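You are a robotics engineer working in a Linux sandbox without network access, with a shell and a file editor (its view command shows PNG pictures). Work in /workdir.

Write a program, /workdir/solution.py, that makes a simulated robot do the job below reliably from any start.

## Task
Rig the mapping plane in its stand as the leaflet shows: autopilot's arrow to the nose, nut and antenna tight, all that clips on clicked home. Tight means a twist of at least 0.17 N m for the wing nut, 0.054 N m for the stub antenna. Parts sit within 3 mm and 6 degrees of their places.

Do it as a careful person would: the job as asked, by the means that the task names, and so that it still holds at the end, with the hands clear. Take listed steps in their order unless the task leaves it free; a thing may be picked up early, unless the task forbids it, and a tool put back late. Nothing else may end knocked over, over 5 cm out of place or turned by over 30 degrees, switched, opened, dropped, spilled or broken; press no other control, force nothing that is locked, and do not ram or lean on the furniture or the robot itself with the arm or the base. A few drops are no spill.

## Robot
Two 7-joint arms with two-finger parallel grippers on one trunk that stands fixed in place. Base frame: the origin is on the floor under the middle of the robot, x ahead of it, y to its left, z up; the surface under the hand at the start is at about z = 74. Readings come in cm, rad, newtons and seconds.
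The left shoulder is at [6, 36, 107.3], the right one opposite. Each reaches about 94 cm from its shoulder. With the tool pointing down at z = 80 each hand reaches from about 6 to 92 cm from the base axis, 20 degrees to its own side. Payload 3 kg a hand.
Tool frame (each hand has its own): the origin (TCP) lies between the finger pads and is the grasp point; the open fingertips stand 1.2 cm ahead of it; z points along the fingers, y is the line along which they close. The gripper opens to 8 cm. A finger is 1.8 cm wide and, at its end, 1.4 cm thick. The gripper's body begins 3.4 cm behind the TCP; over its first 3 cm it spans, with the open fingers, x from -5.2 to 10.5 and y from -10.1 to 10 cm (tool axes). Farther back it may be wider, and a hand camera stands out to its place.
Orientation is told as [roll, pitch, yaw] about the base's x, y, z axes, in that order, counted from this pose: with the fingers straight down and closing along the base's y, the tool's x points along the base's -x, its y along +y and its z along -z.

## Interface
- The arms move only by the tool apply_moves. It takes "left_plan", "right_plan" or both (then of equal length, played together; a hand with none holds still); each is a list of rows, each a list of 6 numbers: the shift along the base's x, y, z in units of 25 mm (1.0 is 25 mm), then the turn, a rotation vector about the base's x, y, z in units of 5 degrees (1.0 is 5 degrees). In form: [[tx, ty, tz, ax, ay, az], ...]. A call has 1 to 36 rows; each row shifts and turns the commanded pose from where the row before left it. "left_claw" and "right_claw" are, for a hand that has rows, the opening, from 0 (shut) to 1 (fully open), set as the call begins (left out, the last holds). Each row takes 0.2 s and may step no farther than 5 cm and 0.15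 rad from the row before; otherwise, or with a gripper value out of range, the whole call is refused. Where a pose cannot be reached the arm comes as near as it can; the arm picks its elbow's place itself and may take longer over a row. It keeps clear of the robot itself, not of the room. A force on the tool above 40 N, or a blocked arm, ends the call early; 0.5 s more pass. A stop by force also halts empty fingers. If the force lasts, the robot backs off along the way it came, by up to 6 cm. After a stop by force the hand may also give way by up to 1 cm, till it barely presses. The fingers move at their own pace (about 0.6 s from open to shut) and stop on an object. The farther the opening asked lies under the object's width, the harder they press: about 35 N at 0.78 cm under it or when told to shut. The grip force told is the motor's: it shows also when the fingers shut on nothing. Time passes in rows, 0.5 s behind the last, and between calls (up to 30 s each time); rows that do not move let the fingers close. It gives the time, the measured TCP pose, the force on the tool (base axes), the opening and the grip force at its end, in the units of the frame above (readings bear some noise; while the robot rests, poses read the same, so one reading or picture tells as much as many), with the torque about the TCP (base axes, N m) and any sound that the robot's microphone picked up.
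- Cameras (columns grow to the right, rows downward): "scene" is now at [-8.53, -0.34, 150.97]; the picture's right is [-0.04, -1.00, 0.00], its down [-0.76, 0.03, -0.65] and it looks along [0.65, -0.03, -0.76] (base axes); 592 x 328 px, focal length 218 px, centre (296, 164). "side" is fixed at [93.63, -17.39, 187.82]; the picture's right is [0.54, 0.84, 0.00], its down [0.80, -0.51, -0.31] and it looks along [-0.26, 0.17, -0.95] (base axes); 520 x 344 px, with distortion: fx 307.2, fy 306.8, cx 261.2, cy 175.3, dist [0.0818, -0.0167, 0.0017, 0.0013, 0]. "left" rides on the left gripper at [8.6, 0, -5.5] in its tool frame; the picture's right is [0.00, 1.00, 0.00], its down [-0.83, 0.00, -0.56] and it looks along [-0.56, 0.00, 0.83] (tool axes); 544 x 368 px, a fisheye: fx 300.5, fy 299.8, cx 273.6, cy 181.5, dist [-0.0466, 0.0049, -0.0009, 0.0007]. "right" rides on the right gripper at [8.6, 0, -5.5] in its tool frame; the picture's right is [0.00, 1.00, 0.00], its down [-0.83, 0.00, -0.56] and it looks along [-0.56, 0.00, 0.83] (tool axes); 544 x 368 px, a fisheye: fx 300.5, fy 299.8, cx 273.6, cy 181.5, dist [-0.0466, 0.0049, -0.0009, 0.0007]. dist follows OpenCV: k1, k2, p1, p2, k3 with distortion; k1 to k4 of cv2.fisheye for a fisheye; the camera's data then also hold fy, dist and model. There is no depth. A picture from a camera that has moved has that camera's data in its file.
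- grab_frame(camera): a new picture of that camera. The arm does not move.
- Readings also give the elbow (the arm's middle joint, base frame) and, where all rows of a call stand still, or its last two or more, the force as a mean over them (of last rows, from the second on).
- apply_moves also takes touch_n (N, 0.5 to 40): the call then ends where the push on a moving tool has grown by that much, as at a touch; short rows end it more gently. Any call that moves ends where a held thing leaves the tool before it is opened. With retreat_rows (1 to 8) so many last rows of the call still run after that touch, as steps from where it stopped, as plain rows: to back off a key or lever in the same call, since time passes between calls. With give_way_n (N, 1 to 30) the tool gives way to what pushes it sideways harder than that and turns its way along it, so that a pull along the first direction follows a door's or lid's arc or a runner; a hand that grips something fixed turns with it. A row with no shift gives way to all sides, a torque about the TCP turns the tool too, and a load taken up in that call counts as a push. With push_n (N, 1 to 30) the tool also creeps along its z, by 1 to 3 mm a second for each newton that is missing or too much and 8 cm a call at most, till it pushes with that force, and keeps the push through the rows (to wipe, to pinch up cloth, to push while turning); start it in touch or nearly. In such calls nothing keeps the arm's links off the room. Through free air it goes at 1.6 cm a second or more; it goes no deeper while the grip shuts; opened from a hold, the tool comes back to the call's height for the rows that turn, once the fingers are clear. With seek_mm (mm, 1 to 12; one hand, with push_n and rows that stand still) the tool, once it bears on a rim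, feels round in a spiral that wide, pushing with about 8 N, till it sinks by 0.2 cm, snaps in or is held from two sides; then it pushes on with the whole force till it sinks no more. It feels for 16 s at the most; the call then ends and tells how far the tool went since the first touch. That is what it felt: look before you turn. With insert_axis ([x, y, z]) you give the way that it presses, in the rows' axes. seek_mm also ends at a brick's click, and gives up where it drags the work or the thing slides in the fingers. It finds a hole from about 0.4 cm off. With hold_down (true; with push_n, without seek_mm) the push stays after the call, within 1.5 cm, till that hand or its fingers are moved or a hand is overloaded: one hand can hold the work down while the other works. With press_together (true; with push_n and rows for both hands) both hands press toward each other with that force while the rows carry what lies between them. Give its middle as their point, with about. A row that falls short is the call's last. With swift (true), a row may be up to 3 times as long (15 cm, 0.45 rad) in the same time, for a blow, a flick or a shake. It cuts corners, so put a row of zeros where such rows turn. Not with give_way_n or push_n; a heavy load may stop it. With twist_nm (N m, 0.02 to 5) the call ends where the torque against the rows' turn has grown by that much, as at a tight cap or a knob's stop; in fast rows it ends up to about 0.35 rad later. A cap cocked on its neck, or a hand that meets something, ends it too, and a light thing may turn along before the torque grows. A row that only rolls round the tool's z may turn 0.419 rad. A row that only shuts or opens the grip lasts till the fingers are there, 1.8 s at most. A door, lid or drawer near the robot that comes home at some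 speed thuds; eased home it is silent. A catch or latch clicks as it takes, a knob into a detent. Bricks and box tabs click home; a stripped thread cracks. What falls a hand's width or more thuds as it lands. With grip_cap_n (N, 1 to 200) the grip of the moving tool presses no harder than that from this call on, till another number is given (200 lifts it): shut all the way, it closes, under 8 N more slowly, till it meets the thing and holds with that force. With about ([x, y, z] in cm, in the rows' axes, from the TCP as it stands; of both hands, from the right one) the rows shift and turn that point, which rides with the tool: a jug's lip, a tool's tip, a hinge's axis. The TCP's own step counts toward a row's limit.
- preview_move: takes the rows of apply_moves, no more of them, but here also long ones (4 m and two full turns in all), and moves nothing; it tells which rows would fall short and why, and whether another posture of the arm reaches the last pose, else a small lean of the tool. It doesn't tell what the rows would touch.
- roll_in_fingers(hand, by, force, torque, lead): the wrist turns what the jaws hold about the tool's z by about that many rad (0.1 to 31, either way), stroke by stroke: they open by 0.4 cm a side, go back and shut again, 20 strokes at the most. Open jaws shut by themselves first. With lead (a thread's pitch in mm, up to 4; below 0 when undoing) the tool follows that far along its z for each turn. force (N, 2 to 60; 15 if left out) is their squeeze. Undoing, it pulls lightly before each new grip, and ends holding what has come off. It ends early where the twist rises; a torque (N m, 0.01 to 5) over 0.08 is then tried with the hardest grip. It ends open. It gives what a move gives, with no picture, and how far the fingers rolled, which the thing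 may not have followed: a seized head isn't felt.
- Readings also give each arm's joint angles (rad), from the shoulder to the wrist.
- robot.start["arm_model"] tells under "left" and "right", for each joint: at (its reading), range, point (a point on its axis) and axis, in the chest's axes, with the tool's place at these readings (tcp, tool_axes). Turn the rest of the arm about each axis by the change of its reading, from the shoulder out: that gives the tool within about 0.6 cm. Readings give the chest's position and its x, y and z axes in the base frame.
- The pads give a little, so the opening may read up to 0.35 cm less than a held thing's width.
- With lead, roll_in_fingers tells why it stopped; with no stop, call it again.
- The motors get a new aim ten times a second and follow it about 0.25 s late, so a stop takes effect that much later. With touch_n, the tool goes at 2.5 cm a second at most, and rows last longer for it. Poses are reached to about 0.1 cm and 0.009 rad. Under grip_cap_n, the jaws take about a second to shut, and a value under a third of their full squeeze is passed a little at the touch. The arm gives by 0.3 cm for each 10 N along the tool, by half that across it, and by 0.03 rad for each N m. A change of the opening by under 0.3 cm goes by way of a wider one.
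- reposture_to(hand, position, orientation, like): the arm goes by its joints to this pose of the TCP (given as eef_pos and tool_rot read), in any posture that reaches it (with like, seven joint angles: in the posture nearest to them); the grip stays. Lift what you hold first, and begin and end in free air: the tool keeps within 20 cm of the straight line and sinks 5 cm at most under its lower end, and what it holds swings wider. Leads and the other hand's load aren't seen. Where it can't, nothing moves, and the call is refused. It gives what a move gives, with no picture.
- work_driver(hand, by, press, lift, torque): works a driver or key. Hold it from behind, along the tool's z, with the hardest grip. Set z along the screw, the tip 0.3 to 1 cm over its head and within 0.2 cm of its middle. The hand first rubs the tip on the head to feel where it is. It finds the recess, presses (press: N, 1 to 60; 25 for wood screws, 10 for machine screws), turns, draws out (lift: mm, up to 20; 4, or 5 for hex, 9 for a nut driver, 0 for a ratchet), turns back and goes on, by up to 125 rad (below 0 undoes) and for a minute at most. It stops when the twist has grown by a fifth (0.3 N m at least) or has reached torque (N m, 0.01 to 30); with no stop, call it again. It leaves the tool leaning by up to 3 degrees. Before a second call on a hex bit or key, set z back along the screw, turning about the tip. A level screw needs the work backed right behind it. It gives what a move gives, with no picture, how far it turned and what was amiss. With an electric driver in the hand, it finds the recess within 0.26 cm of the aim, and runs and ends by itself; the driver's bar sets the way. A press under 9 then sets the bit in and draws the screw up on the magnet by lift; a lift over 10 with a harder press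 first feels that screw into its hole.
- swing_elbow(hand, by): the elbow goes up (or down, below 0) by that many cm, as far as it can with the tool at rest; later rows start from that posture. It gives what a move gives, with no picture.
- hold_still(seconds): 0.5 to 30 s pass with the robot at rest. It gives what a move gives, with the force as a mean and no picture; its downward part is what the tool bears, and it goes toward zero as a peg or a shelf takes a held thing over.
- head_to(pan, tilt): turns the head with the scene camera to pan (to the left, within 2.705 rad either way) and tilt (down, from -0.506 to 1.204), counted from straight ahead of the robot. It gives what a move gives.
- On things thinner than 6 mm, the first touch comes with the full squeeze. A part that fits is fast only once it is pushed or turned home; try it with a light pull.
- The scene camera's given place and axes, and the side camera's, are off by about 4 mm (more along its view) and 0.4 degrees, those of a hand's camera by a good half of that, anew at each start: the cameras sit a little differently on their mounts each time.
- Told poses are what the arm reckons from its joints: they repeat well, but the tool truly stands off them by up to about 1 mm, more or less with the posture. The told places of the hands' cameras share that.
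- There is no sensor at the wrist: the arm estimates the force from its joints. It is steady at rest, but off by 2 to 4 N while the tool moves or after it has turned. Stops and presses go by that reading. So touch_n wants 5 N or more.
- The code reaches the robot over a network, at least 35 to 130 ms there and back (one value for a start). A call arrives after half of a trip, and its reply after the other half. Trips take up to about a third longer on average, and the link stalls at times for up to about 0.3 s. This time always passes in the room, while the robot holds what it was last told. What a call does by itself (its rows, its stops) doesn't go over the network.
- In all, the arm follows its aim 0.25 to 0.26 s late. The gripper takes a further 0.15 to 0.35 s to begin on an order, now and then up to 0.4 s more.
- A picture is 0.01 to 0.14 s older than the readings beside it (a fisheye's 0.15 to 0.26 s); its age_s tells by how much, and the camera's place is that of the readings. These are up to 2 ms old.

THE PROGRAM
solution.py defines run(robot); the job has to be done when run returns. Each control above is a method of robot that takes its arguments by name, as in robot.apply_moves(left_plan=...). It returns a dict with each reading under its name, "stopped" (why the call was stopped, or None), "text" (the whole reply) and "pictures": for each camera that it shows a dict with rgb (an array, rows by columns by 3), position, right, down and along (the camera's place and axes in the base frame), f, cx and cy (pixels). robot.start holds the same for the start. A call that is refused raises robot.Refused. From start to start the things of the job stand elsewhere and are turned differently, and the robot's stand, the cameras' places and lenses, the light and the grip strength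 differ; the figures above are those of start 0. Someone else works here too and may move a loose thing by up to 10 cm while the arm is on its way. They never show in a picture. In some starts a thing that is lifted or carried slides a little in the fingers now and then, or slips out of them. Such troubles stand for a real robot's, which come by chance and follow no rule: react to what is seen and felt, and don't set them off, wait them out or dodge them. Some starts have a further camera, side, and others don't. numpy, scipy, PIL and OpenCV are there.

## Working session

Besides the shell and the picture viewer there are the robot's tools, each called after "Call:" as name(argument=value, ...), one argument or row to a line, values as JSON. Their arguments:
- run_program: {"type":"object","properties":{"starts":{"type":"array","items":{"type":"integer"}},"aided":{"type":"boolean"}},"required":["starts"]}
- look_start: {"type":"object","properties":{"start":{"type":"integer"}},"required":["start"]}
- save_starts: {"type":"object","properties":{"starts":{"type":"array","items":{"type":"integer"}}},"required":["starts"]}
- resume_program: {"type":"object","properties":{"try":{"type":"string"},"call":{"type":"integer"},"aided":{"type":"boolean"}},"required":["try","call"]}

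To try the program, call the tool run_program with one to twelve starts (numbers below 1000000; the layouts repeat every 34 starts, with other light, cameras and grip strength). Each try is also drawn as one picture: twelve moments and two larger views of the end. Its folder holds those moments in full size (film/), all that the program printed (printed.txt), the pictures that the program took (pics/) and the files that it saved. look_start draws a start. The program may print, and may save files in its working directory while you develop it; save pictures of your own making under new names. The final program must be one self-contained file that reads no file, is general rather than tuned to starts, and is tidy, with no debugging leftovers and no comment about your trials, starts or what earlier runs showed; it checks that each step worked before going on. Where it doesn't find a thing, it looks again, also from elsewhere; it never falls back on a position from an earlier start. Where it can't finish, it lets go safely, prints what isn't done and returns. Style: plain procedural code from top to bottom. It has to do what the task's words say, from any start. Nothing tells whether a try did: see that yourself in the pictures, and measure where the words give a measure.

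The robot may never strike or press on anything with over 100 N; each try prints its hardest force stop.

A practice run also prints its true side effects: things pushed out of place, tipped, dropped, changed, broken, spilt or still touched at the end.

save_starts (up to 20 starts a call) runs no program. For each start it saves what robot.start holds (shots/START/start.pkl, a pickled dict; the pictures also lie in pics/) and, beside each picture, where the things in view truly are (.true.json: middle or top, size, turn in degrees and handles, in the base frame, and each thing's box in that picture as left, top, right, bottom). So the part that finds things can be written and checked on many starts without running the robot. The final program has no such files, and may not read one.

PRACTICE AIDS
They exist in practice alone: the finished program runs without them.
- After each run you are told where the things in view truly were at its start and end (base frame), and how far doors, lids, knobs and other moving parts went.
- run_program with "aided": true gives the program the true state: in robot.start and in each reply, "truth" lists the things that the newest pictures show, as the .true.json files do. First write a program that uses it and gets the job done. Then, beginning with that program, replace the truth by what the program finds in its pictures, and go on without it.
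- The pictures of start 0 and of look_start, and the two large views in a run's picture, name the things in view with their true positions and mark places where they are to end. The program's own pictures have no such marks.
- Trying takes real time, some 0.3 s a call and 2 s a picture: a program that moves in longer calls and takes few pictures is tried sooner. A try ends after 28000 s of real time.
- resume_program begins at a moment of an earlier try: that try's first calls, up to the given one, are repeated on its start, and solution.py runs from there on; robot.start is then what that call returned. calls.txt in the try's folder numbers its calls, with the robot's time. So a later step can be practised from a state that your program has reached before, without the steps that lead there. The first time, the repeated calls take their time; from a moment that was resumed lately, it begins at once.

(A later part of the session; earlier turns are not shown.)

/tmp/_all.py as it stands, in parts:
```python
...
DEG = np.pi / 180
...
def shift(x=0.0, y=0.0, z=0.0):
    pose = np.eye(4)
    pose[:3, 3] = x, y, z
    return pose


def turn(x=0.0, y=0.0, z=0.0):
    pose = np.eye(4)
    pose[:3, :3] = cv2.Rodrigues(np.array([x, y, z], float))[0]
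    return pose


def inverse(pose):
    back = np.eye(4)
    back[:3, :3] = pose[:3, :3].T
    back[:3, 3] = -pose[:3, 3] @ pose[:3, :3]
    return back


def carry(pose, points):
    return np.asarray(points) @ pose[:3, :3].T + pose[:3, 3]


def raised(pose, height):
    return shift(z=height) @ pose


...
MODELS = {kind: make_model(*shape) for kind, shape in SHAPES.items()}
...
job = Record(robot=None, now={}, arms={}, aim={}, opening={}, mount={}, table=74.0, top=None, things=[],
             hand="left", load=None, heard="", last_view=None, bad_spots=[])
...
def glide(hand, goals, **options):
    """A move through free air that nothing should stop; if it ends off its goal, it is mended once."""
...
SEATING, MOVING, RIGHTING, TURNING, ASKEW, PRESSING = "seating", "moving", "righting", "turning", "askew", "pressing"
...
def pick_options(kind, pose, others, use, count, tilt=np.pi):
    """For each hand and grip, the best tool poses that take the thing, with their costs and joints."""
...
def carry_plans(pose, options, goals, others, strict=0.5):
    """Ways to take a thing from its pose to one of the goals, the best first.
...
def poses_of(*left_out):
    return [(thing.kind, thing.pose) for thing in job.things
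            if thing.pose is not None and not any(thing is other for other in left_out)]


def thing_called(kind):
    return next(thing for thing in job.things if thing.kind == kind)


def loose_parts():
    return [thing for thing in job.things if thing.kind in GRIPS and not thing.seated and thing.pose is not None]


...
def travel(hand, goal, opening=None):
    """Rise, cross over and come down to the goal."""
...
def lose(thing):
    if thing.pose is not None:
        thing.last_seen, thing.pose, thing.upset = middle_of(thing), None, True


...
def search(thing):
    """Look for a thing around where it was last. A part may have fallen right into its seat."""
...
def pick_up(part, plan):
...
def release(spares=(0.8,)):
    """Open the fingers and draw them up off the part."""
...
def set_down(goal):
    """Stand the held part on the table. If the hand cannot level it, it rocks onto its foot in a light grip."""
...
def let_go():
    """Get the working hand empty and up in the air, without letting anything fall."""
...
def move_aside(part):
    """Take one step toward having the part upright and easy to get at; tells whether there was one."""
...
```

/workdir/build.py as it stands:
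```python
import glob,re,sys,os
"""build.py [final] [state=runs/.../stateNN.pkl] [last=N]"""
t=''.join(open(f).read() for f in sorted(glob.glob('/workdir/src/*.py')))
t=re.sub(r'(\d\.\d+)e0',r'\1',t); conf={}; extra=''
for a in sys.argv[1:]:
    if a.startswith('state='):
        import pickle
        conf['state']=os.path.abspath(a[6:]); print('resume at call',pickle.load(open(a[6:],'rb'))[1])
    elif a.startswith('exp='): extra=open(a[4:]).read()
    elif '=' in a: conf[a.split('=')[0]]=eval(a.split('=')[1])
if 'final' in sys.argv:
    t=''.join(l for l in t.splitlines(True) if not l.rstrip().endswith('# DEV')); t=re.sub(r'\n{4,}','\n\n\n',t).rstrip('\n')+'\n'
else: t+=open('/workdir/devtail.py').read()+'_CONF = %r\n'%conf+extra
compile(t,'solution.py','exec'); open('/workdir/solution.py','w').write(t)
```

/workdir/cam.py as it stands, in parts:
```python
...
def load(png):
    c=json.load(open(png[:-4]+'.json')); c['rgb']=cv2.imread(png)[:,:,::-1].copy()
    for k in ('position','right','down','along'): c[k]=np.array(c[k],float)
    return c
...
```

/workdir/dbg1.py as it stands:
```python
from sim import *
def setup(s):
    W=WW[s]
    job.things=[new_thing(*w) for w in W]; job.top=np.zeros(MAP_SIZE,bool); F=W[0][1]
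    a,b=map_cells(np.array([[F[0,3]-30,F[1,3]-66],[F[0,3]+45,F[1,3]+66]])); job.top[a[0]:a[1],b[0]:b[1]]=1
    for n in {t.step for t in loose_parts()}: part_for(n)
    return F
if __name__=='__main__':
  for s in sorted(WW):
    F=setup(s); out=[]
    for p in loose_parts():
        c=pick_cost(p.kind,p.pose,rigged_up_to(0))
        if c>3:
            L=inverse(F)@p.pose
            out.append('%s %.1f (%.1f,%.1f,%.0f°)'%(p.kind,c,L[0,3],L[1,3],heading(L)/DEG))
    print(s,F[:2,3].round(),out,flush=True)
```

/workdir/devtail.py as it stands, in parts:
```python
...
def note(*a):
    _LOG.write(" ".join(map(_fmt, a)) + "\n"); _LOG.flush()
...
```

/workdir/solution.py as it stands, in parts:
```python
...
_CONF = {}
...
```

```bash
cd /workdir && cat drops.py; cat > drops2.py <<'E'
import glob,re,collections
C=collections.Counter(); P=collections.Counter(); S=collections.Counter()
for f in sorted(glob.glob('runs/*/log.txt')):
    kind=None
    for l in open(f):
        m=re.match(r'pick (.*?) (left|right) ',l)
        if m: kind=m[1]; P[kind]+=1; t0=None; sl=False
        m=re.match(r'  #\d+ (\d+)s',l)
        if m:
            t=int(m[1]); last=l
            if 'claw=0.0' in l and kind and t0 is None: t0=t; z0=float(re.search(r'\[(.*?)\]',l)[1].split()[2])
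        if l.startswith('SLID') and not sl: S[kind]+=1; sl=True
        if l.startswith('TROUBLE') and ('left the tool' in l or 'slipped out' in l) and 'test' not in l and t0:
            C[kind]+=1; print(f[5:-8],kind,t-t0,'z %.0f'%(float(re.search(r'\[(.*?)\]',last)[1].split()[2])-z0),end=' | ')
print(); print({k:(C[k],S[k],P[k]) for k in P})
E
python drops2.py
```

```text
import re,glob,pickle,numpy as np,sys
from dev import *
out=[]
for f in sorted(glob.glob('runs/0*_start*')):
    r=int(f[5:8])
    if r not in map(int,sys.argv[1:]): continue
    try: L=open(f+'/log.txt').read()
    except: continue
    try: loadstate(f[5:],0)
    except Exception as e: continue
    F=thing_called('fuselage').pose[:3,3]
    for m in re.finditer(r'TROUBLE (.*held thing left.*|.*slipped out)',L):
        pre=L[:m.start()]; kind=re.findall(r'\npick (.*?) (?:left|right) cost',pre)[-1]; step=re.findall(r'==== step (\d+)',pre)[-1]
        i=pre.rfind('\npick '); calls=re.findall(r'#\d+ .*?\[([-\d. ]+)\] F.*?G(\d+)',pre[i:])
        P=[np.array(c[0].split(),float) for c in calls if int(c[1])>5]
        e=re.search(r'examined '+kind+r' (0\.[4-9]\d|1\.\d\d) \[([-\d. ]+)\] up \[([-\d. ]+)\]',L[m.end():])
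        s=f'{f[5:]:13s} {step:>2s} {kind:10s} pick {(P[0]-F)[:2].round()} drop {(P[-1]-F).round()}'
        if e: s+=f' -> {(np.array(e[2].split(),float)-F).round()} up {np.array(e[3].split(),float).round(1)}'
        print(re.sub(r'\.(?=[ \]])','',re.sub(r' +',' ',s)))
008_start1 camera 3 z 11 | 008_start4 nut 4 z 12 | 011_start2 battery 3 z 12 | 011_start3 tailplane 4 z 14 | 011_start51 fin 4 z 11 | 011_start51 winglet 4 z 13 | 011_start51 tailplane 8 z 3 | 013_start36 servo 2 z 9 | 013_start36 hatch 4 z 14 | 013_start58 red wing 3 z 11 | 013_start64 battery 3 z 12 | 013_start64 battery 1 z 3 | 013_start64 pod 2 z 8 | 013_start64 pod 2 z 3 | 013_start85 green wing 8 z 18 | 013_start88 autopilot 5 z 12 | 013_start88 servo 2 z 9 | 013_start88 servo 4 z 12 | 014_start1 hatch 12 z 2 | 014_start1 red wing 1 z 3 | 014_start4 green wing 3 z 20 | 014_start62 clamp 4 z 12 | 015_start39 green wing 3 z 11 | 015_start64 nut 3 z 15 | 016_start35 nut 2 z 6 | 016_start42 battery 4 z 12 | 016_start42 red wing 3 z 11 | 016_start42 clamp 2 z 6 | 016_start42 tailplane 4 z 14 | 016_start46 battery 9 z 1 | 016_start46 autopilot 1 z 3 | 016_start63 fin 3 z 21 | 016_start63 fin 2 z 3 | 016_start63 fin 3 z 12 | 016_start63 fin 3 z 9 | 016_start63 fin 2 z 6 | 016_start63 fin 3 z 13 | 016_start67 clamp 2 z 3 | 016_start67 servo 4 z 16 | 017_start25 fin 1 z 3 | 017_start3 winglet 3 z 13 | 017_start35 fin 8 z 10 | 017_start35 fin 7 z 8 | 020_start10 clamp 4 z 18 | 020_start11 battery 3 z 11 | 020_start11 clamp 3 z 13 | 020_start12 battery 4 z 12 | 020_start12 battery 3 z 11 | 020_start12 pod 1 z 3 | 020_start5 green wing 1 z 3 | 020_start5 nut 5 z 10 | 020_start54 fin 9 z 4 | 020_start54 nut 3 z 16 | 020_start70 hatch 2 z 10 | 020_start70 fin 6 z 10 | 020_start70 clamp 2 z 7 | 020_start9 battery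 5 z 9 | 020_start9 clamp 4 z 11 | 020_start9 winglet 5 z 12 | 022_start2 nut 5 z 17 | 022_start35 red wing 3 z 12 | 022_start35 nut 5 z 18 | 022_start4 red wing 3 z 12 | 022_start5 clamp 3 z 13 | 022_start5 green wing 12 z 9 | 022_start6 battery 6 z 4 | 022_start7 clamp 2 z 8 | 024_start5 gps 4 z 10 | 028_start39 clamp 8 z 15 | 028_start5 green wing 4 z 12 | 028_start7 tailplane 4 z 13 | 
{'battery': (10, 8, 105), 'camera': (1, 3, 76), 'autopilot': (2, 8, 71), 'hatch': (3, 6, 83), 'gps': (1, 5, 74), 'green wing': (6, 7, 124), 'winglet': (3, 30, 282), 'antenna': (0, 9, 124), 'red wing': (5, 8, 105), 'clamp': (10, 18, 152), 'nut': (7, 4, 153), 'servo': (4, 22, 188), 'pod': (3, 11, 213), 'fin': (12, 8, 160), 'tailplane': (4, 22, 202)}
```

```bash
cd /workdir && cat > exp8.py <<'E'
_CASES={5:[('servo',(3,18),0),('clamp',(-5.5,-9),0),('tailplane',(12,-14),20)],
        39:[('nut',(-6.1,5.5),0),('servo',(4.5,8),0)],
        3:[('clamp',(6.5,-9.0),119),('nut',(3.3,18),0)],
        7:[('nut',(5.5,-5.6),0),('tailplane',(4.7,-18),0)]}[_START]
_K={'servo':9,'clamp':7,'nut':8,'tailplane':15}
_CONF['steps']=sorted({5,6}|{_K[c[0]] for c in _CASES}|({7} if any(c[0]=='nut' for c in _CASES) else set()))
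_wbs=would_be_shut_in; _placed=[]; _lb=lay_bare
def would_be_shut_in(part, number):
    return part.step in _CONF['steps'] and not any(part is p for p in _placed) and _wbs(part,number)
def lay_bare(part):
    _placed[:]=[p for p in _placed if p is not part]; return _lb(part)
_pf=part_for
def part_for(n):
    for p in _placed:
        if p.kind=='servo' and n==9: p.step=9; return p
    return _pf(n)
_b2=begin
def begin(robot):
    _b2(robot); F=thing_called('fuselage').pose
    for kind,xy,yaw in _CASES:
        p=part_for(_K[kind]); goals=[(shift(*F[:2,3]+xy,job.table+z)@turn(z=(yaw+a)*DEG),5*z) for z in (.2,1.5,3,4.5,6,7.5) for a in (range(0,360,30) if kind=='nut' else (0,180))]
        for _ in range(8):
          try:
            for t in job.things:
                if t.pose is None and t.last_seen is not None: search(t)
            near=[o for o in loose_parts() if o is not p and not any(o is q for q in _placed) and KDTree(carry(o.pose,MODELS[o.kind].skin)[:,:2]).query(carry(goals[0][0],MODELS[kind].skin)[::9,:2])[0].min()<1.5]
            if near: move_aside(near[0]); continue
            plans=carry_plans(p.pose,pick_options(kind,p.pose,poses_of(p),MOVING,60),goals,poses_of(p))
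            if not plans:
                if p.moves: note('CANNOT PLACE',kind); break
                move_aside(p); continue
            pick_up(p,plans[0]); g=plans[0].goal; note('PLACED',kind,g[2,3]-job.table)
            if g[2,3]<job.table+1: set_down(g); _placed.append(p)
            else:
                T=g@inverse(job.load.held); travel(job.hand,raised(T,6)); glide(job.hand,[T],pace=1.); _placed.append(p); release(); lose(p); search(p)
            break
          except Trouble as e: note('TROUBLE',e); let_go()
E
python build.py exp=exp8.py; grep BAD t7a.log; wc -l t7a.log
```

```text
1 x0=71 antenna [ 0.  -1.   0.1] [6. 9.] noway !!FAIL  2s BAD
6 x0=70 fin [ 1.  0. -0.] [20.  5.] noway !!FAIL  3s BAD
75 x0=65 tailplane [-0. -0. -1.] [ 6. 14.] noway !!FAIL  13s BAD
114 t7a.log
```

Call:
run_program(
  starts=[5,39,3,7],
)

```text
start 5: the program ran to its end; ended at 1204 s after 577 calls; force stops 2, the hardest at 40 N; side effects: none; picture: runs/029_start5/film.png
truly, at the start (base frame, cm): plane battery middle [39.9, 30.3, 75.7], turned -53.0 degrees; mapping camera middle [34.0, 14.8, 75.7], turned -151.0 degrees; autopilot middle [36.4, 23.0, 75.6], turned 178.0 degrees; red-banded wing middle [45.1, -38.6, 76.0], turned -17.0 degrees; wing servo middle [54.9, 17.2, 75.4], turned 11.0 degrees; green-banded wing middle [42.2, 58.8, 76.0], turned -46.0 degrees; wing servo middle [55.0, 26.6, 75.4], turned -94.0 degrees; wing clamp middle [64.3, 17.2, 74.4], turned -146.0 degrees; tailplane middle [65.6, -29.8, 74.4], turned 81.0 degrees; bay hatch middle [64.8, 43.5, 75.6], turned -99.0 degrees; gps puck middle [42.4, 16.3, 74.7], turned -137.0 degrees; wing nut middle [42.5, 40.1, 74.7], turned 26.0 degrees; tail fin middle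 [81.0, -19.0, 78.1], turned -152.0 degrees; stub antenna middle [61.3, -3.0, 77.0], turned 8.0 degrees; motor pod middle [30.1, -8.2, 75.7], turned -116.0 degrees; motor pod middle [45.1, -17.6, 75.7], turned 131.0 degrees
truly, at the end (base frame, cm): plane battery middle [65.4, 31.8, 75.7], turned 131.0 degrees; mapping camera middle [34.0, 14.8, 75.7], turned -151.0 degrees; autopilot middle [36.4, 23.0, 75.6], turned 178.0 degrees; red-banded wing middle [50.4, -9.2, 83.7], turned -90.0 degrees; wing servo middle [54.9, 17.2, 75.4], turned 11.0 degrees; green-banded wing middle [50.6, 19.2, 83.7], turned -90.0 degrees; wing servo middle [50.0, 21.5, 85.3], turned 90.0 degrees; wing clamp middle [50.5, 5.1, 84.2], turned -90.0 degrees; tailplane middle [66.5, 5.0, 82.4], turned -90.0 degrees; bay hatch middle [64.8, 43.5, 75.6], turned -99.0 degrees; gps puck middle [42.4, 16.3, 74.7], turned -137.0 degrees; wing nut middle [42.5, 40.1, 74.7], turned 26.0 degrees; tail fin middle [81.0, -19.0, 78.1], turned -152.0 degrees; stub antenna middle [74.1, -40.0, 77.0], turned -53.0 degrees; motor pod middle [60.0, 59.9, 75.7], turned -85.0 degrees; motor pod middle [37.6, -20.1, 75.7], turned 131.0 degrees
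The plane is rigged.

start 39: the program ran to its end; ended at 1442 s after 597 calls; force stops 0; side effects: none; picture: runs/029_start39/film.png
truly, at the start (base frame, cm): plane battery middle [39.9, 30.3, 75.7], turned -53.0 degrees; mapping camera middle [34.0, 14.8, 75.7], turned -151.0 degrees; autopilot middle [36.4, 23.0, 75.6], turned 178.0 degrees; red-banded wing middle [45.1, -38.6, 76.0], turned -17.0 degrees; wing servo middle [54.9, 17.2, 75.4], turned 11.0 degrees; green-banded wing middle [42.2, 58.8, 76.0], turned -46.0 degrees; wing servo middle [55.0, 26.6, 75.4], turned -94.0 degrees; wing clamp middle [64.3, 17.2, 74.4], turned -146.0 degrees; tailplane middle [65.6, -29.8, 74.4], turned 81.0 degrees; bay hatch middle [64.8, 43.5, 75.6], turned -99.0 degrees; gps puck middle [42.4, 16.3, 74.7], turned -137.0 degrees; wing nut middle [42.5, 40.1, 74.7], turned 26.0 degrees; tail fin middle [81.0, -19.0, 78.1], turned -152.0 degrees; stub antenna middle [61.3, -3.0, 77.0], turned 8.0 degrees; motor pod middle [30.1, -8.2, 75.7], turned -116.0 degrees; motor pod middle [45.1, -17.6, 75.7], turned 131.0 degrees
truly, at the end (base frame, cm): plane battery middle [76.1, 54.1, 75.7], turned -142.0 degrees; mapping camera middle [34.0, 14.8, 75.7], turned -151.0 degrees; autopilot middle [36.4, 23.0, 75.6], turned 178.0 degrees; red-banded wing middle [50.6, -9.3, 83.7], turned -90.0 degrees; wing servo middle [61.6, 34.9, 74.6], turned -171.0 degrees; green-banded wing middle [50.6, 19.3, 83.7], turned -90.0 degrees; wing servo middle [50.0, 21.5, 85.3], turned -90.0 degrees; wing clamp middle [50.5, 5.0, 84.2], turned -90.0 degrees; tailplane middle [65.6, -29.8, 74.4], turned 81.0 degrees; bay hatch middle [64.8, 43.5, 75.6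], turned -99.0 degrees; gps puck middle [42.4, 16.3, 74.7], turned -137.0 degrees; wing nut middle [50.5, 5.0, 85.3], turned -11.0 degrees; tail fin middle [81.0, -19.0, 78.1], turned -152.0 degrees; stub antenna middle [61.3, -3.0, 77.0], turned 8.0 degrees; motor pod middle [30.1, -8.2, 75.7], turned -116.0 degrees; motor pod middle [45.1, -17.6, 75.7], turned 131.0 degrees
The plane is rigged.

start 3: the program ran to its end; ended at 936 s after 415 calls; force stops 0; side effects: none; picture: runs/029_start3/film.png
truly, at the start (base frame, cm): plane battery middle [45.0, 17.6, 75.7], turned -84.0 degrees; mapping camera middle [65.7, 23.2, 75.7], turned 92.0 degrees; autopilot middle [45.5, 23.0, 75.6], turned -93.0 degrees; red-banded wing middle [53.7, -53.2, 75.9], turned -58.0 degrees; wing servo middle [50.3, 10.3, 75.4], turned 62.0 degrees; green-banded wing middle [40.5, 46.3, 75.9], turned -169.0 degrees; wing servo middle [36.8, 18.5, 75.4], turned 8.0 degrees; wing clamp middle [73.3, 26.2, 74.4], turned 164.0 degrees; tailplane middle [74.9, -21.9, 74.4], turned -90.0 degrees; bay hatch middle [68.2, 46.2, 75.6], turned -100.0 degrees; gps puck middle [40.3, 29.0, 74.7], turned -60.0 degrees; wing nut middle [63.9, 28.2, 74.7], turned -7.0 degrees; tail fin middle [83.9, -29.5, 78.1], turned -58.0 degrees; stub antenna middle [58.0, -30.9, 77.0], turned 119.0 degrees; motor pod middle [32.2, -13.3, 75.7], turned 160.0 degrees; motor pod middle [45.5, -28.1, 75.7], turned 18.0 degrees
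truly, at the end (base frame, cm): plane battery middle [45.0, 17.6, 75.7], turned -84.0 degrees; mapping camera middle [68.0, 34.1, 75.7], turned 92.0 degrees; autopilot middle [45.5, 23.0, 75.6], turned -93.0 degrees; red-banded wing middle [55.5, -14.3, 83.7], turned -90.0 degrees; wing servo middle [50.3, 10.3, 75.4], turned 62.0 degrees; green-banded wing middle [55.6, 14.2, 83.7], turned -91.0 degrees; wing servo middle [36.8, 18.5, 75.4], turned 8.0 degrees; wing clamp middle [55.4, 0.0, 84.2], turned 90.0 degrees; tailplane middle [74.9, -21.9, 74.4], turned -90.0 degrees; bay hatch middle [68.2, 46.2, 75.6], turned -100.0 degrees; gps puck middle [40.3, 29.0, 74.7], turned -60.0 degrees; wing nut middle [55.5, 0.0, 85.3], turned 154.0 degrees; tail fin middle [83.9, -29.5, 78.1], turned -58.0 degrees; stub antenna middle [58.0, -30.9, 77.0], turned 119.0 degrees; motor pod middle [32.2, -13.3, 75.7], turned 160.0 degrees; motor pod middle [45.5, -28.1, 75.7], turned 18.0 degrees
The plane is rigged.

start 7: the program ran to its end; ended at 1165 s after 567 calls; force stops 1, the hardest at 40 N; side effects: none; picture: runs/029_start7/film.png
truly, at the start (base frame, cm): plane battery middle [47.9, 8.4, 75.7], turned -165.0 degrees; mapping camera middle [71.5, 5.7, 75.7], turned 76.0 degrees; autopilot middle [55.4, 14.8, 75.6], turned 164.0 degrees; red-banded wing middle [65.0, -50.6, 76.7], turned 141.0 degrees; wing servo middle [76.3, 6.4, 75.4], turned 92.0 degrees; green-banded wing middle [57.6, 36.1, 76.6], turned -106.0 degrees; wing servo middle [49.9, -13.2, 75.4], turned -106.0 degrees; wing clamp middle [76.4, 16.4, 74.4], turned 128.0 degrees; tailplane middle [89.0, -33.5, 74.4], turned 29.0 degrees; bay hatch middle [90.8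, 31.3, 75.6], turned 133.0 degrees; wing nut middle [57.0, 5.2, 74.7], turned 3.0 degrees; tail fin middle [78.0, -14.0, 78.1], turned -27.0 degrees; stub antenna middle [47.5, -31.4, 77.0], turned -19.0 degrees; motor pod middle [59.9, -19.3, 75.7], turned -103.0 degrees; motor pod middle [44.5, -21.8, 75.7], turned 105.0 degrees; winglet middle [72.7, -21.2, 76.7], turned -114.0 degrees
truly, at the end (base frame, cm): plane battery middle [47.9, 8.4, 75.7], turned -165.0 degrees; mapping camera middle [71.5, 5.7, 75.7], turned 76.0 degrees; autopilot middle [55.4, 14.8, 75.6], turned 164.0 degrees; red-banded wing middle [65.2, -19.2, 83.7], turned -91.0 degrees; wing servo middle [76.3, 6.4, 75.4], turned 92.0 degrees; green-banded wing middle [65.5, 9.3, 83.7], turned -90.0 degrees; wing servo middle [49.9, -13.2, 75.4], turned -106.0 degrees; wing clamp middle [65.4, -4.9, 84.2], turned 89.0 degrees; tailplane middle [70.0, -22.9, 74.4], turned 90.0 degrees; bay hatch middle [90.8, 31.3, 75.6], turned 133.0 degrees; gps puck middle [60.3, 41.3, 74.7], turned -54.0 degrees; wing nut middle [70.4, -9.9, 74.9], turned 170.0 degrees; tail fin middle [62.1, -62.0, 78.1], turned -57.0 degrees; stub antenna middle [47.5, -31.4, 77.0], turned -19.0 degrees; motor pod middle [59.9, -19.3, 75.7], turned -103.0 degrees; motor pod middle [44.5, -21.8, 75.7], turned 105.0 degrees
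Stopped: there is no way to get at the nut. Not done: nut, tailplane
```

```bash
cd /workdir && cat > br.sh <<'E'
for d in runs/$1_start*; do echo -n "== ${d##*start}: "; grep 'PLACE\|TROUBLE\|^slid\|TAKE OFF\|^pick\|examined\|==== step\|CRASH\|passed its limit' $d/log.txt | sed 's/^pick \([a-z ]*\) \(left\|right\) cost \([-0-9.]*\).*/\1/; s/==== step \([0-9]*\).*/#\1/; s/examined \([a-z ]* [-0-9.]* \[[^]]*\]\).*/ex \1/; s/TROUBLE.*held thing left.*/SLIP/; s/.*passed its limit.*/FORCE/; s/\([0-9]\.[0-9]\)[0-9]/\1/g' | cut -c1-90 | tr '\n' ';'; echo; done
E
bash br.sh 029
```

```text
== 3: winglet;clamp;PLACED clamp 0.2;nut;PLACED nut 0.2;#5;green wing;#6;red wing;#7;slide clamp right [9.1 -22.1 0.0] entry [0.0 -0.0 0.0] 0.0 tilt 32.1;slid 0.3;ex clamp 0.8 [71.0 -31.1 74.4];clamp;clamp;#8;camera;slide nut left [4.9 12.0 0.0] entry [2.4 6.0 0.0] 0.0 tilt 45.5;TROUBLE the nut is not where it was;ex nut 0.7 [58.8 18.1 74.7];slide nut left [9.1 9.1 0.0] entry [2.3 2.3 0.0] 0.0 tilt 41.0;TROUBLE the finger slipped off the nut;ex nut 0.9 [58.3 19.1 74.7];slide nut left [4.9 12.0 0.0] entry [2.4 6.0 0.0] 0.0 tilt 49.9;TROUBLE the nut is not where it was;ex nut 0.9 [58.1 19.1 74.8];TAKE OFF clamp;clamp;TAKE OFF green wing;green wing;nut;ex nut 0.8 [75.8 31.8 74.5];green wing;clamp;nut;
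== 39: nut;PLACED nut 1.5;ex nut 0.9 [44.2 10.7 74.7];servo;PLACED servo 4.5;ex servo 0.8 [55.1 12.9 75.3];#5;clamp;green wing;#6;red wing;#7;clamp;#8;TROUBLE there is no way to get at the nut;ex nut 0.9 [44.2 10.7 74.7];TROUBLE there is no way to get at the nut;ex nut 0.9 [44.2 10.7 74.6];TROUBLE there is no way to get at the nut;ex nut 0.9 [44.2 10.7 74.7];TAKE OFF clamp;clamp;TAKE OFF green wing;green wing;nut;ex nut 0.9 [71.9 -40.0 74.7];green wing;clamp;nut;#9;slide servo left [9.1 9.1 0.0] entry [2.3 2.3 0.0] 0.0 tilt 36.5;TROUBLE the finger slipped off the servo;ex servo 0.6 [54.8 18.1 74.5];slide servo left [6.8 16.6 0.0] entry [1.7 4.1 0.0] 0.0 tilt 37.6;slid 0.8;slide servo left [0.0 24.0 0.0] entry [0.0 12.0 0.0] 8.0 tilt 46.1;TROUBLE the finger slipped off the servo;ex servo -0.1 [39.6 33.7 74.6];ex servo 0.5 [39.5 28.7 76.1];battery;servo;TROUBLE the servo is not where it was;ex servo 0.4 [58.5 57.3 74.9];battery;servo;TROUBLE the servo is not where it was;ex servo 0.7 [61.5 34.8 74.5];TROUBLE there is no way to get at the servo;ex servo 0.5 [54.6 14.0 74.5];slide servo left [0.0 24.0 0.0] entry [0.0 24.0 0.0] 8.0 tilt 36.1;slid 0.4;ex servo 0.7 [54.9 38.2 74.5];servo;ex servo 0.8 [58.0 56.0 75.3];servo;
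== 5: servo;PLACED servo 0.2;clamp;TROUBLE the clamp is not where it was;ex clamp 0.8 [68.2 21.6 74.4];clamp;PLACED clamp 3.0;ex clamp 0.9 [44.8 -4.0 74.4];winglet;ex winglet 0.7 [82.2 41.9 76.7];winglet;antenna;tailplane;PLACED tailplane 0.2;#5;green wing;#6;red wing;SLIP;ex red wing 0.8 [49.2 -35.4 76.3];red wing;#7;slide pod left [-9.0 0.0 0.0] entry [-0.0 0.0 0.0] 0.0 tilt 26.6;FORCE;FORCE;ex pod 0.7 [43.5 -17.6 75.7];slide pod left [-6.0 -2.4 0.0] entry [-0.0 -0.0 0.0] 0.0 tilt 16.0;slid 0.8;pod;slide clamp left [-16.6 -6.8 0.0] entry [-0.0 -0.0 0.0] 0.0 tilt 19.9;slid 0.9;clamp;SLIP;ex clamp 0.9 [29.0 -10.0 74.4];clamp;#9;slide servo left [4.9 12.0 0.0] entry [2.4 6.0 0.0] 0.0 tilt 41.0;TROUBLE the finger slipped off the servo;ex servo 0.6 [40.1 31.9 75.4];battery;servo;TROUBLE the servo is not where it was;ex servo 0.7 [70.1 54.3 75.4];battery;SLIP;ex battery 0.9 [65.4 31.8 75.7];servo;TROUBLE the servo is not where it was;ex servo 0.6 [53.4 24.5 74.6];slide servo left [0.0 13.0 0.0] entry [0.0 13.0 0.0] 0.0 tilt 42.4;slid 0.9;servo;ex servo 0.7 [43.9 58.0 75.4];servo;#15;slide tailplane right [6.8 -16.6 0.0] entry [0.0 -0.0 0.0] 0.0 tilt 0.0;FORCE;FORCE;ex tailplane 0.8 [67.2 -19.8 74.3];tailplane;
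== 7: nut;PLACED nut 4.5;ex nut 0.9 [70.8 -10.5 74.6];winglet;tailplane;PLACED tailplane 1.5;ex tailplane 0.8 [70.0 -22.9 74.2];#5;clamp;green wing;#6;red wing;#7;clamp;#8;TROUBLE there is no way to get at the nut;ex nut 0.9 [70.9 -10.5 74.6];TROUBLE there is no way to get at the nut;ex nut 0.8 [70.8 -10.5 74.6];TROUBLE there is no way to get at the nut;ex nut 0.9 [70.9 -10.5 74.6];TAKE OFF clamp;clamp;TAKE OFF red wing;red wing;fin;slide nut right [6.0 -2.4 0.0] entry [0.0 -0.0 0.0] 0.0 tilt 26.9;TROUBLE the finger slipped off the nut;ex nut 0.8 [71.1 -10.0 75.2];slide nut right [3.7 -1.5 0.0] entry [0.0 -0.0 0.0] 0.0 tilt 23.3;FORCE;FORCE;ex nut 0.8 [70.9 -10.0 74.8];slide nut right [6.0 -2.4 0.0] entry [0.0 -0.0 0.0] 0.0 tilt 32.1;TROUBLE the finger slipped off the nut;ex nut 0.8 [70.9 -9.9 74.7];winglet;slide nut right [0.7 -1.8 0.0] entry [0.0 -0.0 0.0] 0.0 tilt 26.9;slid 0.0;ex nut 0.8 [70.4 -9.9 74.7];red wing;clamp;TROUBLE there is no way to get at the nut;ex nut 0.8 [70.4 -10.0 74.7];TROUBLE there is no way to get at the nut;ex nut 0.8 [70.4 -9.8 75.0];TROUBLE there is no way to get at the nut;ex nut 0.7 [70.5 -9.9 74.9];TROUBLE there is no way to get at the nut;ex nut 0.8 [70.4 -9.9 74.7];TROUBLE there is no way to get at the nut;ex nut 0.9 [70.4 -9.9 74.7];TROUBLE there is no way to get at the nut;
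```

```bash
cd /workdir && grep -v '  view' runs/029_start7/log.txt | awk '/pick red wing/{n++} n==3' | head -34 | cut -c1-170; echo; grep -v '  view' runs/029_start5/log.txt | grep -B12 -A2 'passed its limit at 40 N (the r' | cut -c1-150 | grep -v TROUBLE | head -50
```

```text
pick red wing right cost 0.11 [-0.60 -9.20 2.25] w 2.30  tilt 0.02 to [65.47 -5.00 82.57] lean 0.30 0.17
  #424 866s r 16 claw=0.46 [81.33 -53.01 88.60] F [-2.2 2.6 0.3] w 3.68 G0
joints off [0.28 0.05 -0.47 -0.00 0.43 0.04 -0.17]
  #425 867s r reposture_to [81.43 -52.99 88.70] F [-2.2 3.4 1.2] w 3.68 G0
refit red wing [-0.05 0.04 -0.01] [0.05 -0.08 0.04] 0.88 seen 1.00
  #427 869s r 6 [81.35 -52.99 79.07] F [0.2 1.5 1.4] w 3.68 G0
refit red wing [0.03 -0.00 -0.07] [-0.15 0.06 -0.02] 0.89 seen 1.00
  #429 871s r 6 touch_n=10 [81.31 -52.97 76.60] F [-1.4 0.8 -0.9] w 3.68 G0
  #430 872s r 2 claw=0.0 [81.33 -52.96 76.62] F [-1.1 1.1 -1.0] w 2.20 G32
  #431 873s r 3 [81.29 -52.95 79.62] F [0.1 1.0 -2.0] w 2.20 G31
  #432 877s r 15 [64.72 -14.14 94.22] F [-1.3 0.5 0.3] w 2.17 G31
in hand red wing wide [-0.02 0.00 0.33] [-0.23 1.78 -0.03] 0.82 tight [-0.01 0.00 0.32] [-0.21 1.78 -0.00] 0.80
SLID
refit fuselage [-0.05 -0.06 0.01] [0.00 -0.00 0.07] 0.85 seen 0.31
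  #434 879s r 4 [64.61 -14.25 89.75] F [-0.2 0.9 -1.0] w 2.17 G31
in hand red wing wide [-0.01 -0.00 0.01] [-0.04 -0.04 -0.02] 0.83 tight [-0.01 -0.00 0.01] [-0.03 -0.04 -0.01] 0.82
refit fuselage [-0.02 0.00 0.03] [0.01 0.01 0.10] 0.87 seen 0.31
  #436 880s r 5 [64.63 -14.25 88.12] F [0.3 0.5 -0.7] w 2.17 G31
miss [0.06 -0.01 -0.02] [-0.11 -0.22 0.27]
  #437 881s r 2 [64.67 -14.24 87.83] F [0.2 1.2 0.2] w 2.17 G31
above [-0.09 0.03 2.29]
  #438 886s r 21 touch_n=6 [64.75 -14.21 85.51] F [-0.2 -0.8 -0.6] w 2.17 G31 | row 21 (right): touch
touch [-0.00 0.06 -0.03]
  #439 888s r 6 [64.76 -14.20 85.50] F [-1.8 -3.4 10.9] w 2.17 G31
  #440 889s r 1 [64.71 -14.26 85.50] F [1.1 -1.1 -0.3] w 2.17 G31
  #441 890s r 2 grip_cap_n=200 claw=0.38 [64.71 -14.25 85.50] F [-0.3 -0.8 -0.4] w 2.96 G0
  #442 891s r 5 [64.70 -14.27 92.52] F [-2.2 -0.8 -2.8] w 2.96 G0
refit fuselage [-0.03 0.01 -0.05] [0.01 0.03 -0.04] 0.74 seen 0.34
sits [-0.03 -0.01 -0.01] [0.11 0.12 0.11] (0.86 0.78) 
pick clamp right cost 1.49 [0.00 0.00 1.02] w 5.40  tilt 0.00 to [65.38 -5.06 83.77] lean 0.13 0.18
  #444 898s r 27 claw=0.85 [84.02 -35.82 87.30] F [-0.4 1.5 1.9] w 6.76 G0
joints off [-0.27 0.05 0.49 0.01 -0.47 0.04 0.18]
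  #445 900s r reposture_to [84.19 -35.94 87.36] F [-0.7 3.1 1.5] w 6.76 G0
refit clamp [0.03 0.04 -0.04] [0.01 -0.08 -0.05] 0.95 seen 1.00

slide pod left [-9.00 0.00 0.00] entry [-0.00 0.00 0.00] 0.00 tilt 26.67
  #222 435s r 16 [36.81 -49.95 111.92] F [1.5 -4.2 1.1] w 3.01 G0
joints off [0.76 -0.18 -0.60 -0.02 -0.46 0.12 0.43]
  #223 437s r reposture_to [37.05 -50.00 111.99] F [2.2 -4.3 2.2] w 3.01 G0
  #224 443s l 21 claw=0.0 [44.88 -17.02 91.17] F [-5.0 -1.1 -1.3] w 0.00 G19
joints off [-0.45 0.07 0.53 -0.03 -0.28 0.15 0.15]
  #225 444s l reposture_to [44.84 -17.07 91.01] F [-4.8 -0.6 -1.3] w 0.00 G20
refit pod [0.07 0.18 -0.00] [0.00 -0.00 -0.21] 0.79 seen 0.47
  #227 446s l 6 [45.01 -16.90 81.99] F [-5.6 0.0 -0.9] w 0.00 G20
refit pod [0.00 -0.04 -0.00] [0.00 -0.00 0.42] 0.77 seen 0.47
  #229 448s l 6 touch_n=11 [44.97 -16.99 79.57] F [1.6 0.2 0.2] w 0.00 G20
  #230 450s l 15 touch_n=6 [44.95 -17.00 79.04] F [-0.6 -0.4 0.6] w 0.00 G19 | row 8 (left): touch
  #231 452s l 6 push_n=7 [43.44 -16.98 79.08] F [-1.1 -1.3 0.8] w 0.00 G19 | row 6 (left): the force on the tool passed its limit at 40 N (the reading
  #232 456s l 16 touch_n=12 [35.96 -16.99 79.48] F [1.3 0.9 0.8] w 0.00 G0
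  #233 458s l 2 grip_cap_n=200 claw=0.07 [36.01 -16.97 79.48] F [1.0 0.3 1.1] w 0.59 G0
  #234 459s l 6 [35.98 -17.01 89.96] F [0.1 -1.0 0.1] w 0.59 G0
--
  #528 1103s r 17 claw=0.0 [62.31 -8.91 87.91] F [4.5 -6.6 3.5] w 0.00 G19
refit tailplane [-0.02 -0.02 -0.01] [-0.07 0.06 0.11] 0.83 seen 1.00
  #530 1105s r 6 [62.35 -8.95 78.95] F [3.1 -7.1 4.3] w 0.00 G18
refit tailplane [-0.01 0.01 -0.01] [-0.03 0.05 -0.09] 0.76 seen 1.00
  #532 1107s r 6 touch_n=11 [62.32 -9.00 76.51] F [-0.9 0.1 0.4] w 0.00 G19
  #533 1110s r 15 touch_n=6 [62.37 -8.93 76.05] F [1.1 -0.3 -1.3] w 0.00 G18 | row 9 (right): touch
  #534 1112s r 6 push_n=7 [63.04 -10.43 76.06] F [-0.3 2.3 5.8] w 0.00 G19
  #535 1113s r 6 push_n=7 [63.75 -12.27 76.06] F [-0.7 2.4 6.2] w 0.00 G19
  #536 1115s r 5 push_n=7 [64.36 -13.84 76.05] F [-1.0 2.0 8.4] w 0.00 G18
  #537 1117s r 6 push_n=7 [65.06 -15.61 76.04] F [-0.7 3.0 7.5] w 0.00 G18
  #538 1119s r 6 push_n=7 [65.71 -17.29 76.06] F [0.4 3.4 6.6] w 0.00 G18
  #539 1120s r 6 push_n=7 [66.44 -18.84 76.05] F [-1.7 4.0 8.1] w 0.00 G18
  #540 1122s r 6 push_n=7 [66.85 -20.20 76.06] F [0.9 -0.2 -0.5] w 0.00 G1 | row 6 (right): the force on the tool passed its limit at 40 N (the readin
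  #541 1125s r 13 touch_n=12 [69.11 -25.58 76.47] F [0.0 0.3 0.1] w 0.00 G0
  #542 1127s r 2 grip_cap_n=200 claw=0.07 [69.10 -25.58 76.46] F [0.3 -0.2 -0.2] w 0.59 G0
  #543 1129s r 7 [69.07 -25.59 89.93] F [0.5 0.2 -0.9] w 0.59 G0
```

```bash
cd /workdir && grep -A16 '^slide nut' runs/029_start3/log.txt | cut -c1-150 | grep -v 'joints off\|reposture' | head -48; grep -A20 '^slide nut' runs/029_start7/log.txt | cut -c1-150 | grep -v 'joints off\|reposture\|claw=1.0' | head -36
```

```text
slide nut left [4.97 12.01 0.00] entry [2.49 6.01 0.00] 0.00 tilt 45.59
  #202 364s l 27 claw=0.0 [61.79 24.82 89.12] F [4.9 0.0 -0.1] w 0.00 G22
  view 58
refit nut [-0.09 0.11 -0.00] [-0.00 0.01 -0.00] 0.42 seen 0.32
  #205 367s l 6 [61.82 24.85 80.07] F [4.2 -0.4 1.2] w 0.00 G21
  view 59
refit nut [0.03 -0.06 0.00] [-0.01 0.02 0.17] 0.09 seen 0.33
TROUBLE the nut is not where it was
  #207 369s l 2 grip_cap_n=200 claw=0.07 [61.83 24.85 80.09] F [3.9 -0.8 -1.2] w 0.59 G0
  #208 370s l 5 [61.80 24.88 90.06] F [4.9 -0.6 -0.9] w 0.59 G0
  #209 378s l 28 claw=1.0 [59.20 18.39 95.58] F [-0.3 0.0 -2.2] w 7.97 G0
  view 60
  #212 384s l 19 claw=1.0 [58.53 18.62 95.56] F [3.4 -1.9 0.3] w 7.97 G0
--
slide nut left [9.19 9.19 0.00] entry [2.30 2.30 0.00] 0.00 tilt 41.00
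  #227 423s l 15 claw=0.0 [61.47 20.50 88.79] F [4.7 0.5 -1.4] w 0.00 G14
  view 67
refit nut [-0.21 0.00 -0.00] [-0.00 -0.00 0.00] 0.25 seen 0.19
  #229 424s l 6 [61.40 20.45 79.77] F [4.6 0.8 -1.2] w 0.00 G15
  view 68
refit nut [-0.21 0.00 -0.00] [-0.00 -0.00 0.00] 0.26 seen 0.19
  #231 428s l 12 touch_n=11 [59.15 18.15 77.36] F [2.1 -0.6 0.8] w 0.00 G14
  #232 429s l 15 touch_n=6 [59.18 18.09 77.00] F [-0.5 0.5 -0.2] w 0.00 G15 | row 6 (left): touch
  #233 431s l 6 push_n=7 [60.43 19.53 76.57] F [1.1 -1.5 0.1] w 0.00 G15
  #234 433s l 6 push_n=7 [61.72 20.58 75.51] F [-5.1 -0.9 4.9] w 0.00 G15
  #235 438s l 24 touch_n=12 [68.44 27.55 76.99] F [-1.6 -1.2 1.0] w 0.00 G15
TROUBLE the finger slipped off the nut
  #236 440s l 2 grip_cap_n=200 claw=0.07 [68.46 27.55 76.99] F [-1.4 0.4 1.3] w 0.59 G0
  #237 441s l 7 [68.51 27.60 89.73] F [0.1 0.3 0.6] w 0.59 G0
  #238 448s l 28 claw=1.0 [61.97 20.82 95.32] F [-6.2 0.3 2.1] w 7.97 G0
mended [0.06 0.18 -0.26] [0.23 -0.23 -0.21]
--
slide nut left [4.97 12.01 0.00] entry [2.49 6.01 0.00] 0.00 tilt 49.90
  #258 494s l 15 claw=0.0 [61.38 25.51 89.11] F [-0.1 -1.3 0.7] w 0.00 G22
  view 76
refit nut [0.01 0.06 -0.00] [-0.00 0.00 -0.01] 0.00 seen 0.25
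  #260 496s l 6 [61.38 25.51 80.09] F [-0.5 -1.3 1.5] w 0.00 G22
  view 77
refit nut [-0.05 0.16 -0.00] [-0.01 0.02 0.31] 0.04 seen 0.32
TROUBLE the nut is not where it was
  #262 497s l 2 grip_cap_n=200 claw=0.07 [61.40 25.50 80.09] F [-1.0 -1.1 0.0] w 0.59 G0
  #263 499s l 5 [61.37 25.54 89.94] F [-2.0 -1.3 0.5] w 0.59 G0
  #264 506s l 28 claw=1.0 [58.75 19.26 95.48] F [-5.8 -1.6 -0.2] w 8.00 G0
  view 78
  #267 512s l 19 claw=1.0 [58.11 19.53 95.57] F [-4.2 -1.7 1.5] w 8.00 G0
  view 79
  #269 517s l 19 claw=1.0 [58.26 18.59 95.53] F [1.0 0.3 3.6] w 8.00 G0
slide nut right [6.01 -2.49 0.00] entry [0.00 -0.00 0.00] 0.00 tilt 26.97
  #284 543s r 16 claw=0.0 [70.02 -10.96 89.20] F [0.0 -1.0 1.2] w 0.00 G24
  view 87
refit nut [-0.03 -0.09 0.01] [0.02 -0.02 -0.21] 0.91 seen 1.00
  #286 545s r 6 [70.06 -11.06 80.13] F [1.4 -0.9 0.7] w 0.00 G24
  view 88
refit nut [-0.02 0.01 0.01] [0.09 -0.03 -0.03] 0.91 seen 1.00
  #288 547s r 6 touch_n=11 [70.03 -11.07 77.84] F [-1.4 -0.2 -0.1] w 0.00 G24
  #289 549s r 15 touch_n=6 [70.07 -11.15 77.27] F [0.3 0.2 -0.1] w 0.00 G24 | row 8 (right): touch
  #290 551s r 5 push_n=7 [71.47 -11.67 76.57] F [-0.7 0.7 0.5] w 0.00 G24
  #291 552s r 5 push_n=7 [72.98 -12.15 75.81] F [-2.8 0.1 3.3] w 0.00 G24
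  #292 555s r 11 touch_n=12 [75.97 -13.40 77.56] F [0.4 0.3 -0.4] w 0.00 G24
TROUBLE the finger slipped off the nut
  #293 556s r 2 grip_cap_n=200 claw=0.07 [76.02 -13.40 77.60] F [0.9 -0.6 0.6] w 0.61 G0
  #294 558s r 7 [76.06 -13.43 89.93] F [0.8 0.1 -2.0] w 0.61 G0
  view 89
--
slide nut right [3.70 -1.53 0.00] entry [0.00 -0.00 0.00] 0.00 tilt 23.34
  #314 614s r 27 claw=0.0 [69.94 -10.45 89.82] F [5.8 -1.7 -3.7] w 0.00 G24
  view 96
refit nut [-0.14 0.04 0.02] [-0.05 0.07 0.03] 0.88 seen 0.59
  #317 617s r 6 [69.82 -10.41 80.88] F [5.2 -2.0 -2.8] w 0.00 G24
  view 97
refit nut [-0.00 0.01 0.02] [-0.10 0.04 0.03] 0.88 seen 0.59
  #319 619s r 6 touch_n=11 [69.88 -10.41 78.53] F [-1.5 0.4 0.2] w 0.00 G24
  #320 623s r 15 touch_n=6 [69.84 -10.40 77.27] F [0.4 0.0 0.2] w 0.00 G24 | row 14 (right): touch
  #321 624s r 4 push_n=7 [71.01 -10.97 77.25] F [1.3 -0.1 3.1] w 1.42 G0 | row 4 (right): the force on the tool passed its limit at 40 N (the readings
  #322 626s r 9 touch_n=12 [73.47 -11.87 78.28] F [-1.5 -0.8 -0.4] w 0.00 G0
TROUBLE stopped in row 4 (right hand): the force on the tool passed its limit at 40 N (the readings are from after the stop); the commanded pose is no
  #323 628s r 2 grip_cap_n=200 claw=0.07 [73.48 -11.86 78.37] F [-0.9 -1.0 -1.0] w 0.61 G0
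  #324 630s r 6 [73.54 -11.80 90.00] F [0.1 0.2 -1.4] w 0.61 G0
  #326 639s r 2 [72.55 -10.45 95.36] F [-4.0 2.7 2.4] w 8.00 G0
mended [0.15 0.12 -0.23] [-0.40 0.11 -0.02]
  #327 640s r 1 [72.55 -10.45 95.37] F [-4.0 2.7 2.4] w 8.00 G0
  #328 641s r 2 [72.36 -10.58 95.56] F [-3.4 2.1 2.5] w 8.00 G0
--
```

```bash
cd /workdir && (pgrep -af "t7.py|sim.py" || true) && wc -l src/* && cat build.py && ls runs | tail -20
```

```text
    21 src/00_head.py
   199 src/10_geom.py
   172 src/20_models.py
   197 src/30_edges.py
   276 src/40_search.py
   162 src/50_arms.py
   552 src/60_plan.py
    62 src/70_job.py
   204 src/75_look.py
   351 src/80_handle.py
   114 src/90_run.py
  2310 total
import glob,re,sys,os
"""build.py [final] [state=runs/.../stateNN.pkl] [last=N]"""
t=''.join(open(f).read() for f in sorted(glob.glob('/workdir/src/*.py')))
t=re.sub(r'(\d\.\d+)e0',r'\1',t); conf={}; extra=''
for a in sys.argv[1:]:
    if a.startswith('state='):
        import pickle
        conf['state']=os.path.abspath(a[6:]); print('resume at call',pickle.load(open(a[6:],'rb'))[1])
    elif a.startswith('exp='): extra=open(a[4:]).read()
    elif '=' in a: conf[a.split('=')[0]]=eval(a.split('=')[1])
if 'final' in sys.argv:
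    t=''.join(l for l in t.splitlines(True) if not l.rstrip().endswith('# DEV')); t=re.sub(r'\n{4,}','\n\n\n',t).rstrip('\n')+'\n'
else: t+=open('/workdir/devtail.py').read()+'_CONF = %r\n'%conf+extra
compile(t,'solution.py','exec'); open('/workdir/solution.py','w').write(t)
026_start74
026_start75
026_start76
026_start77
026_start78
027_start0
027_start34
027_start35
027_start36
027_start39
027_start7
028_start1
028_start3
028_start39
028_start5
028_start7
029_start3
029_start39
029_start5
029_start7
```

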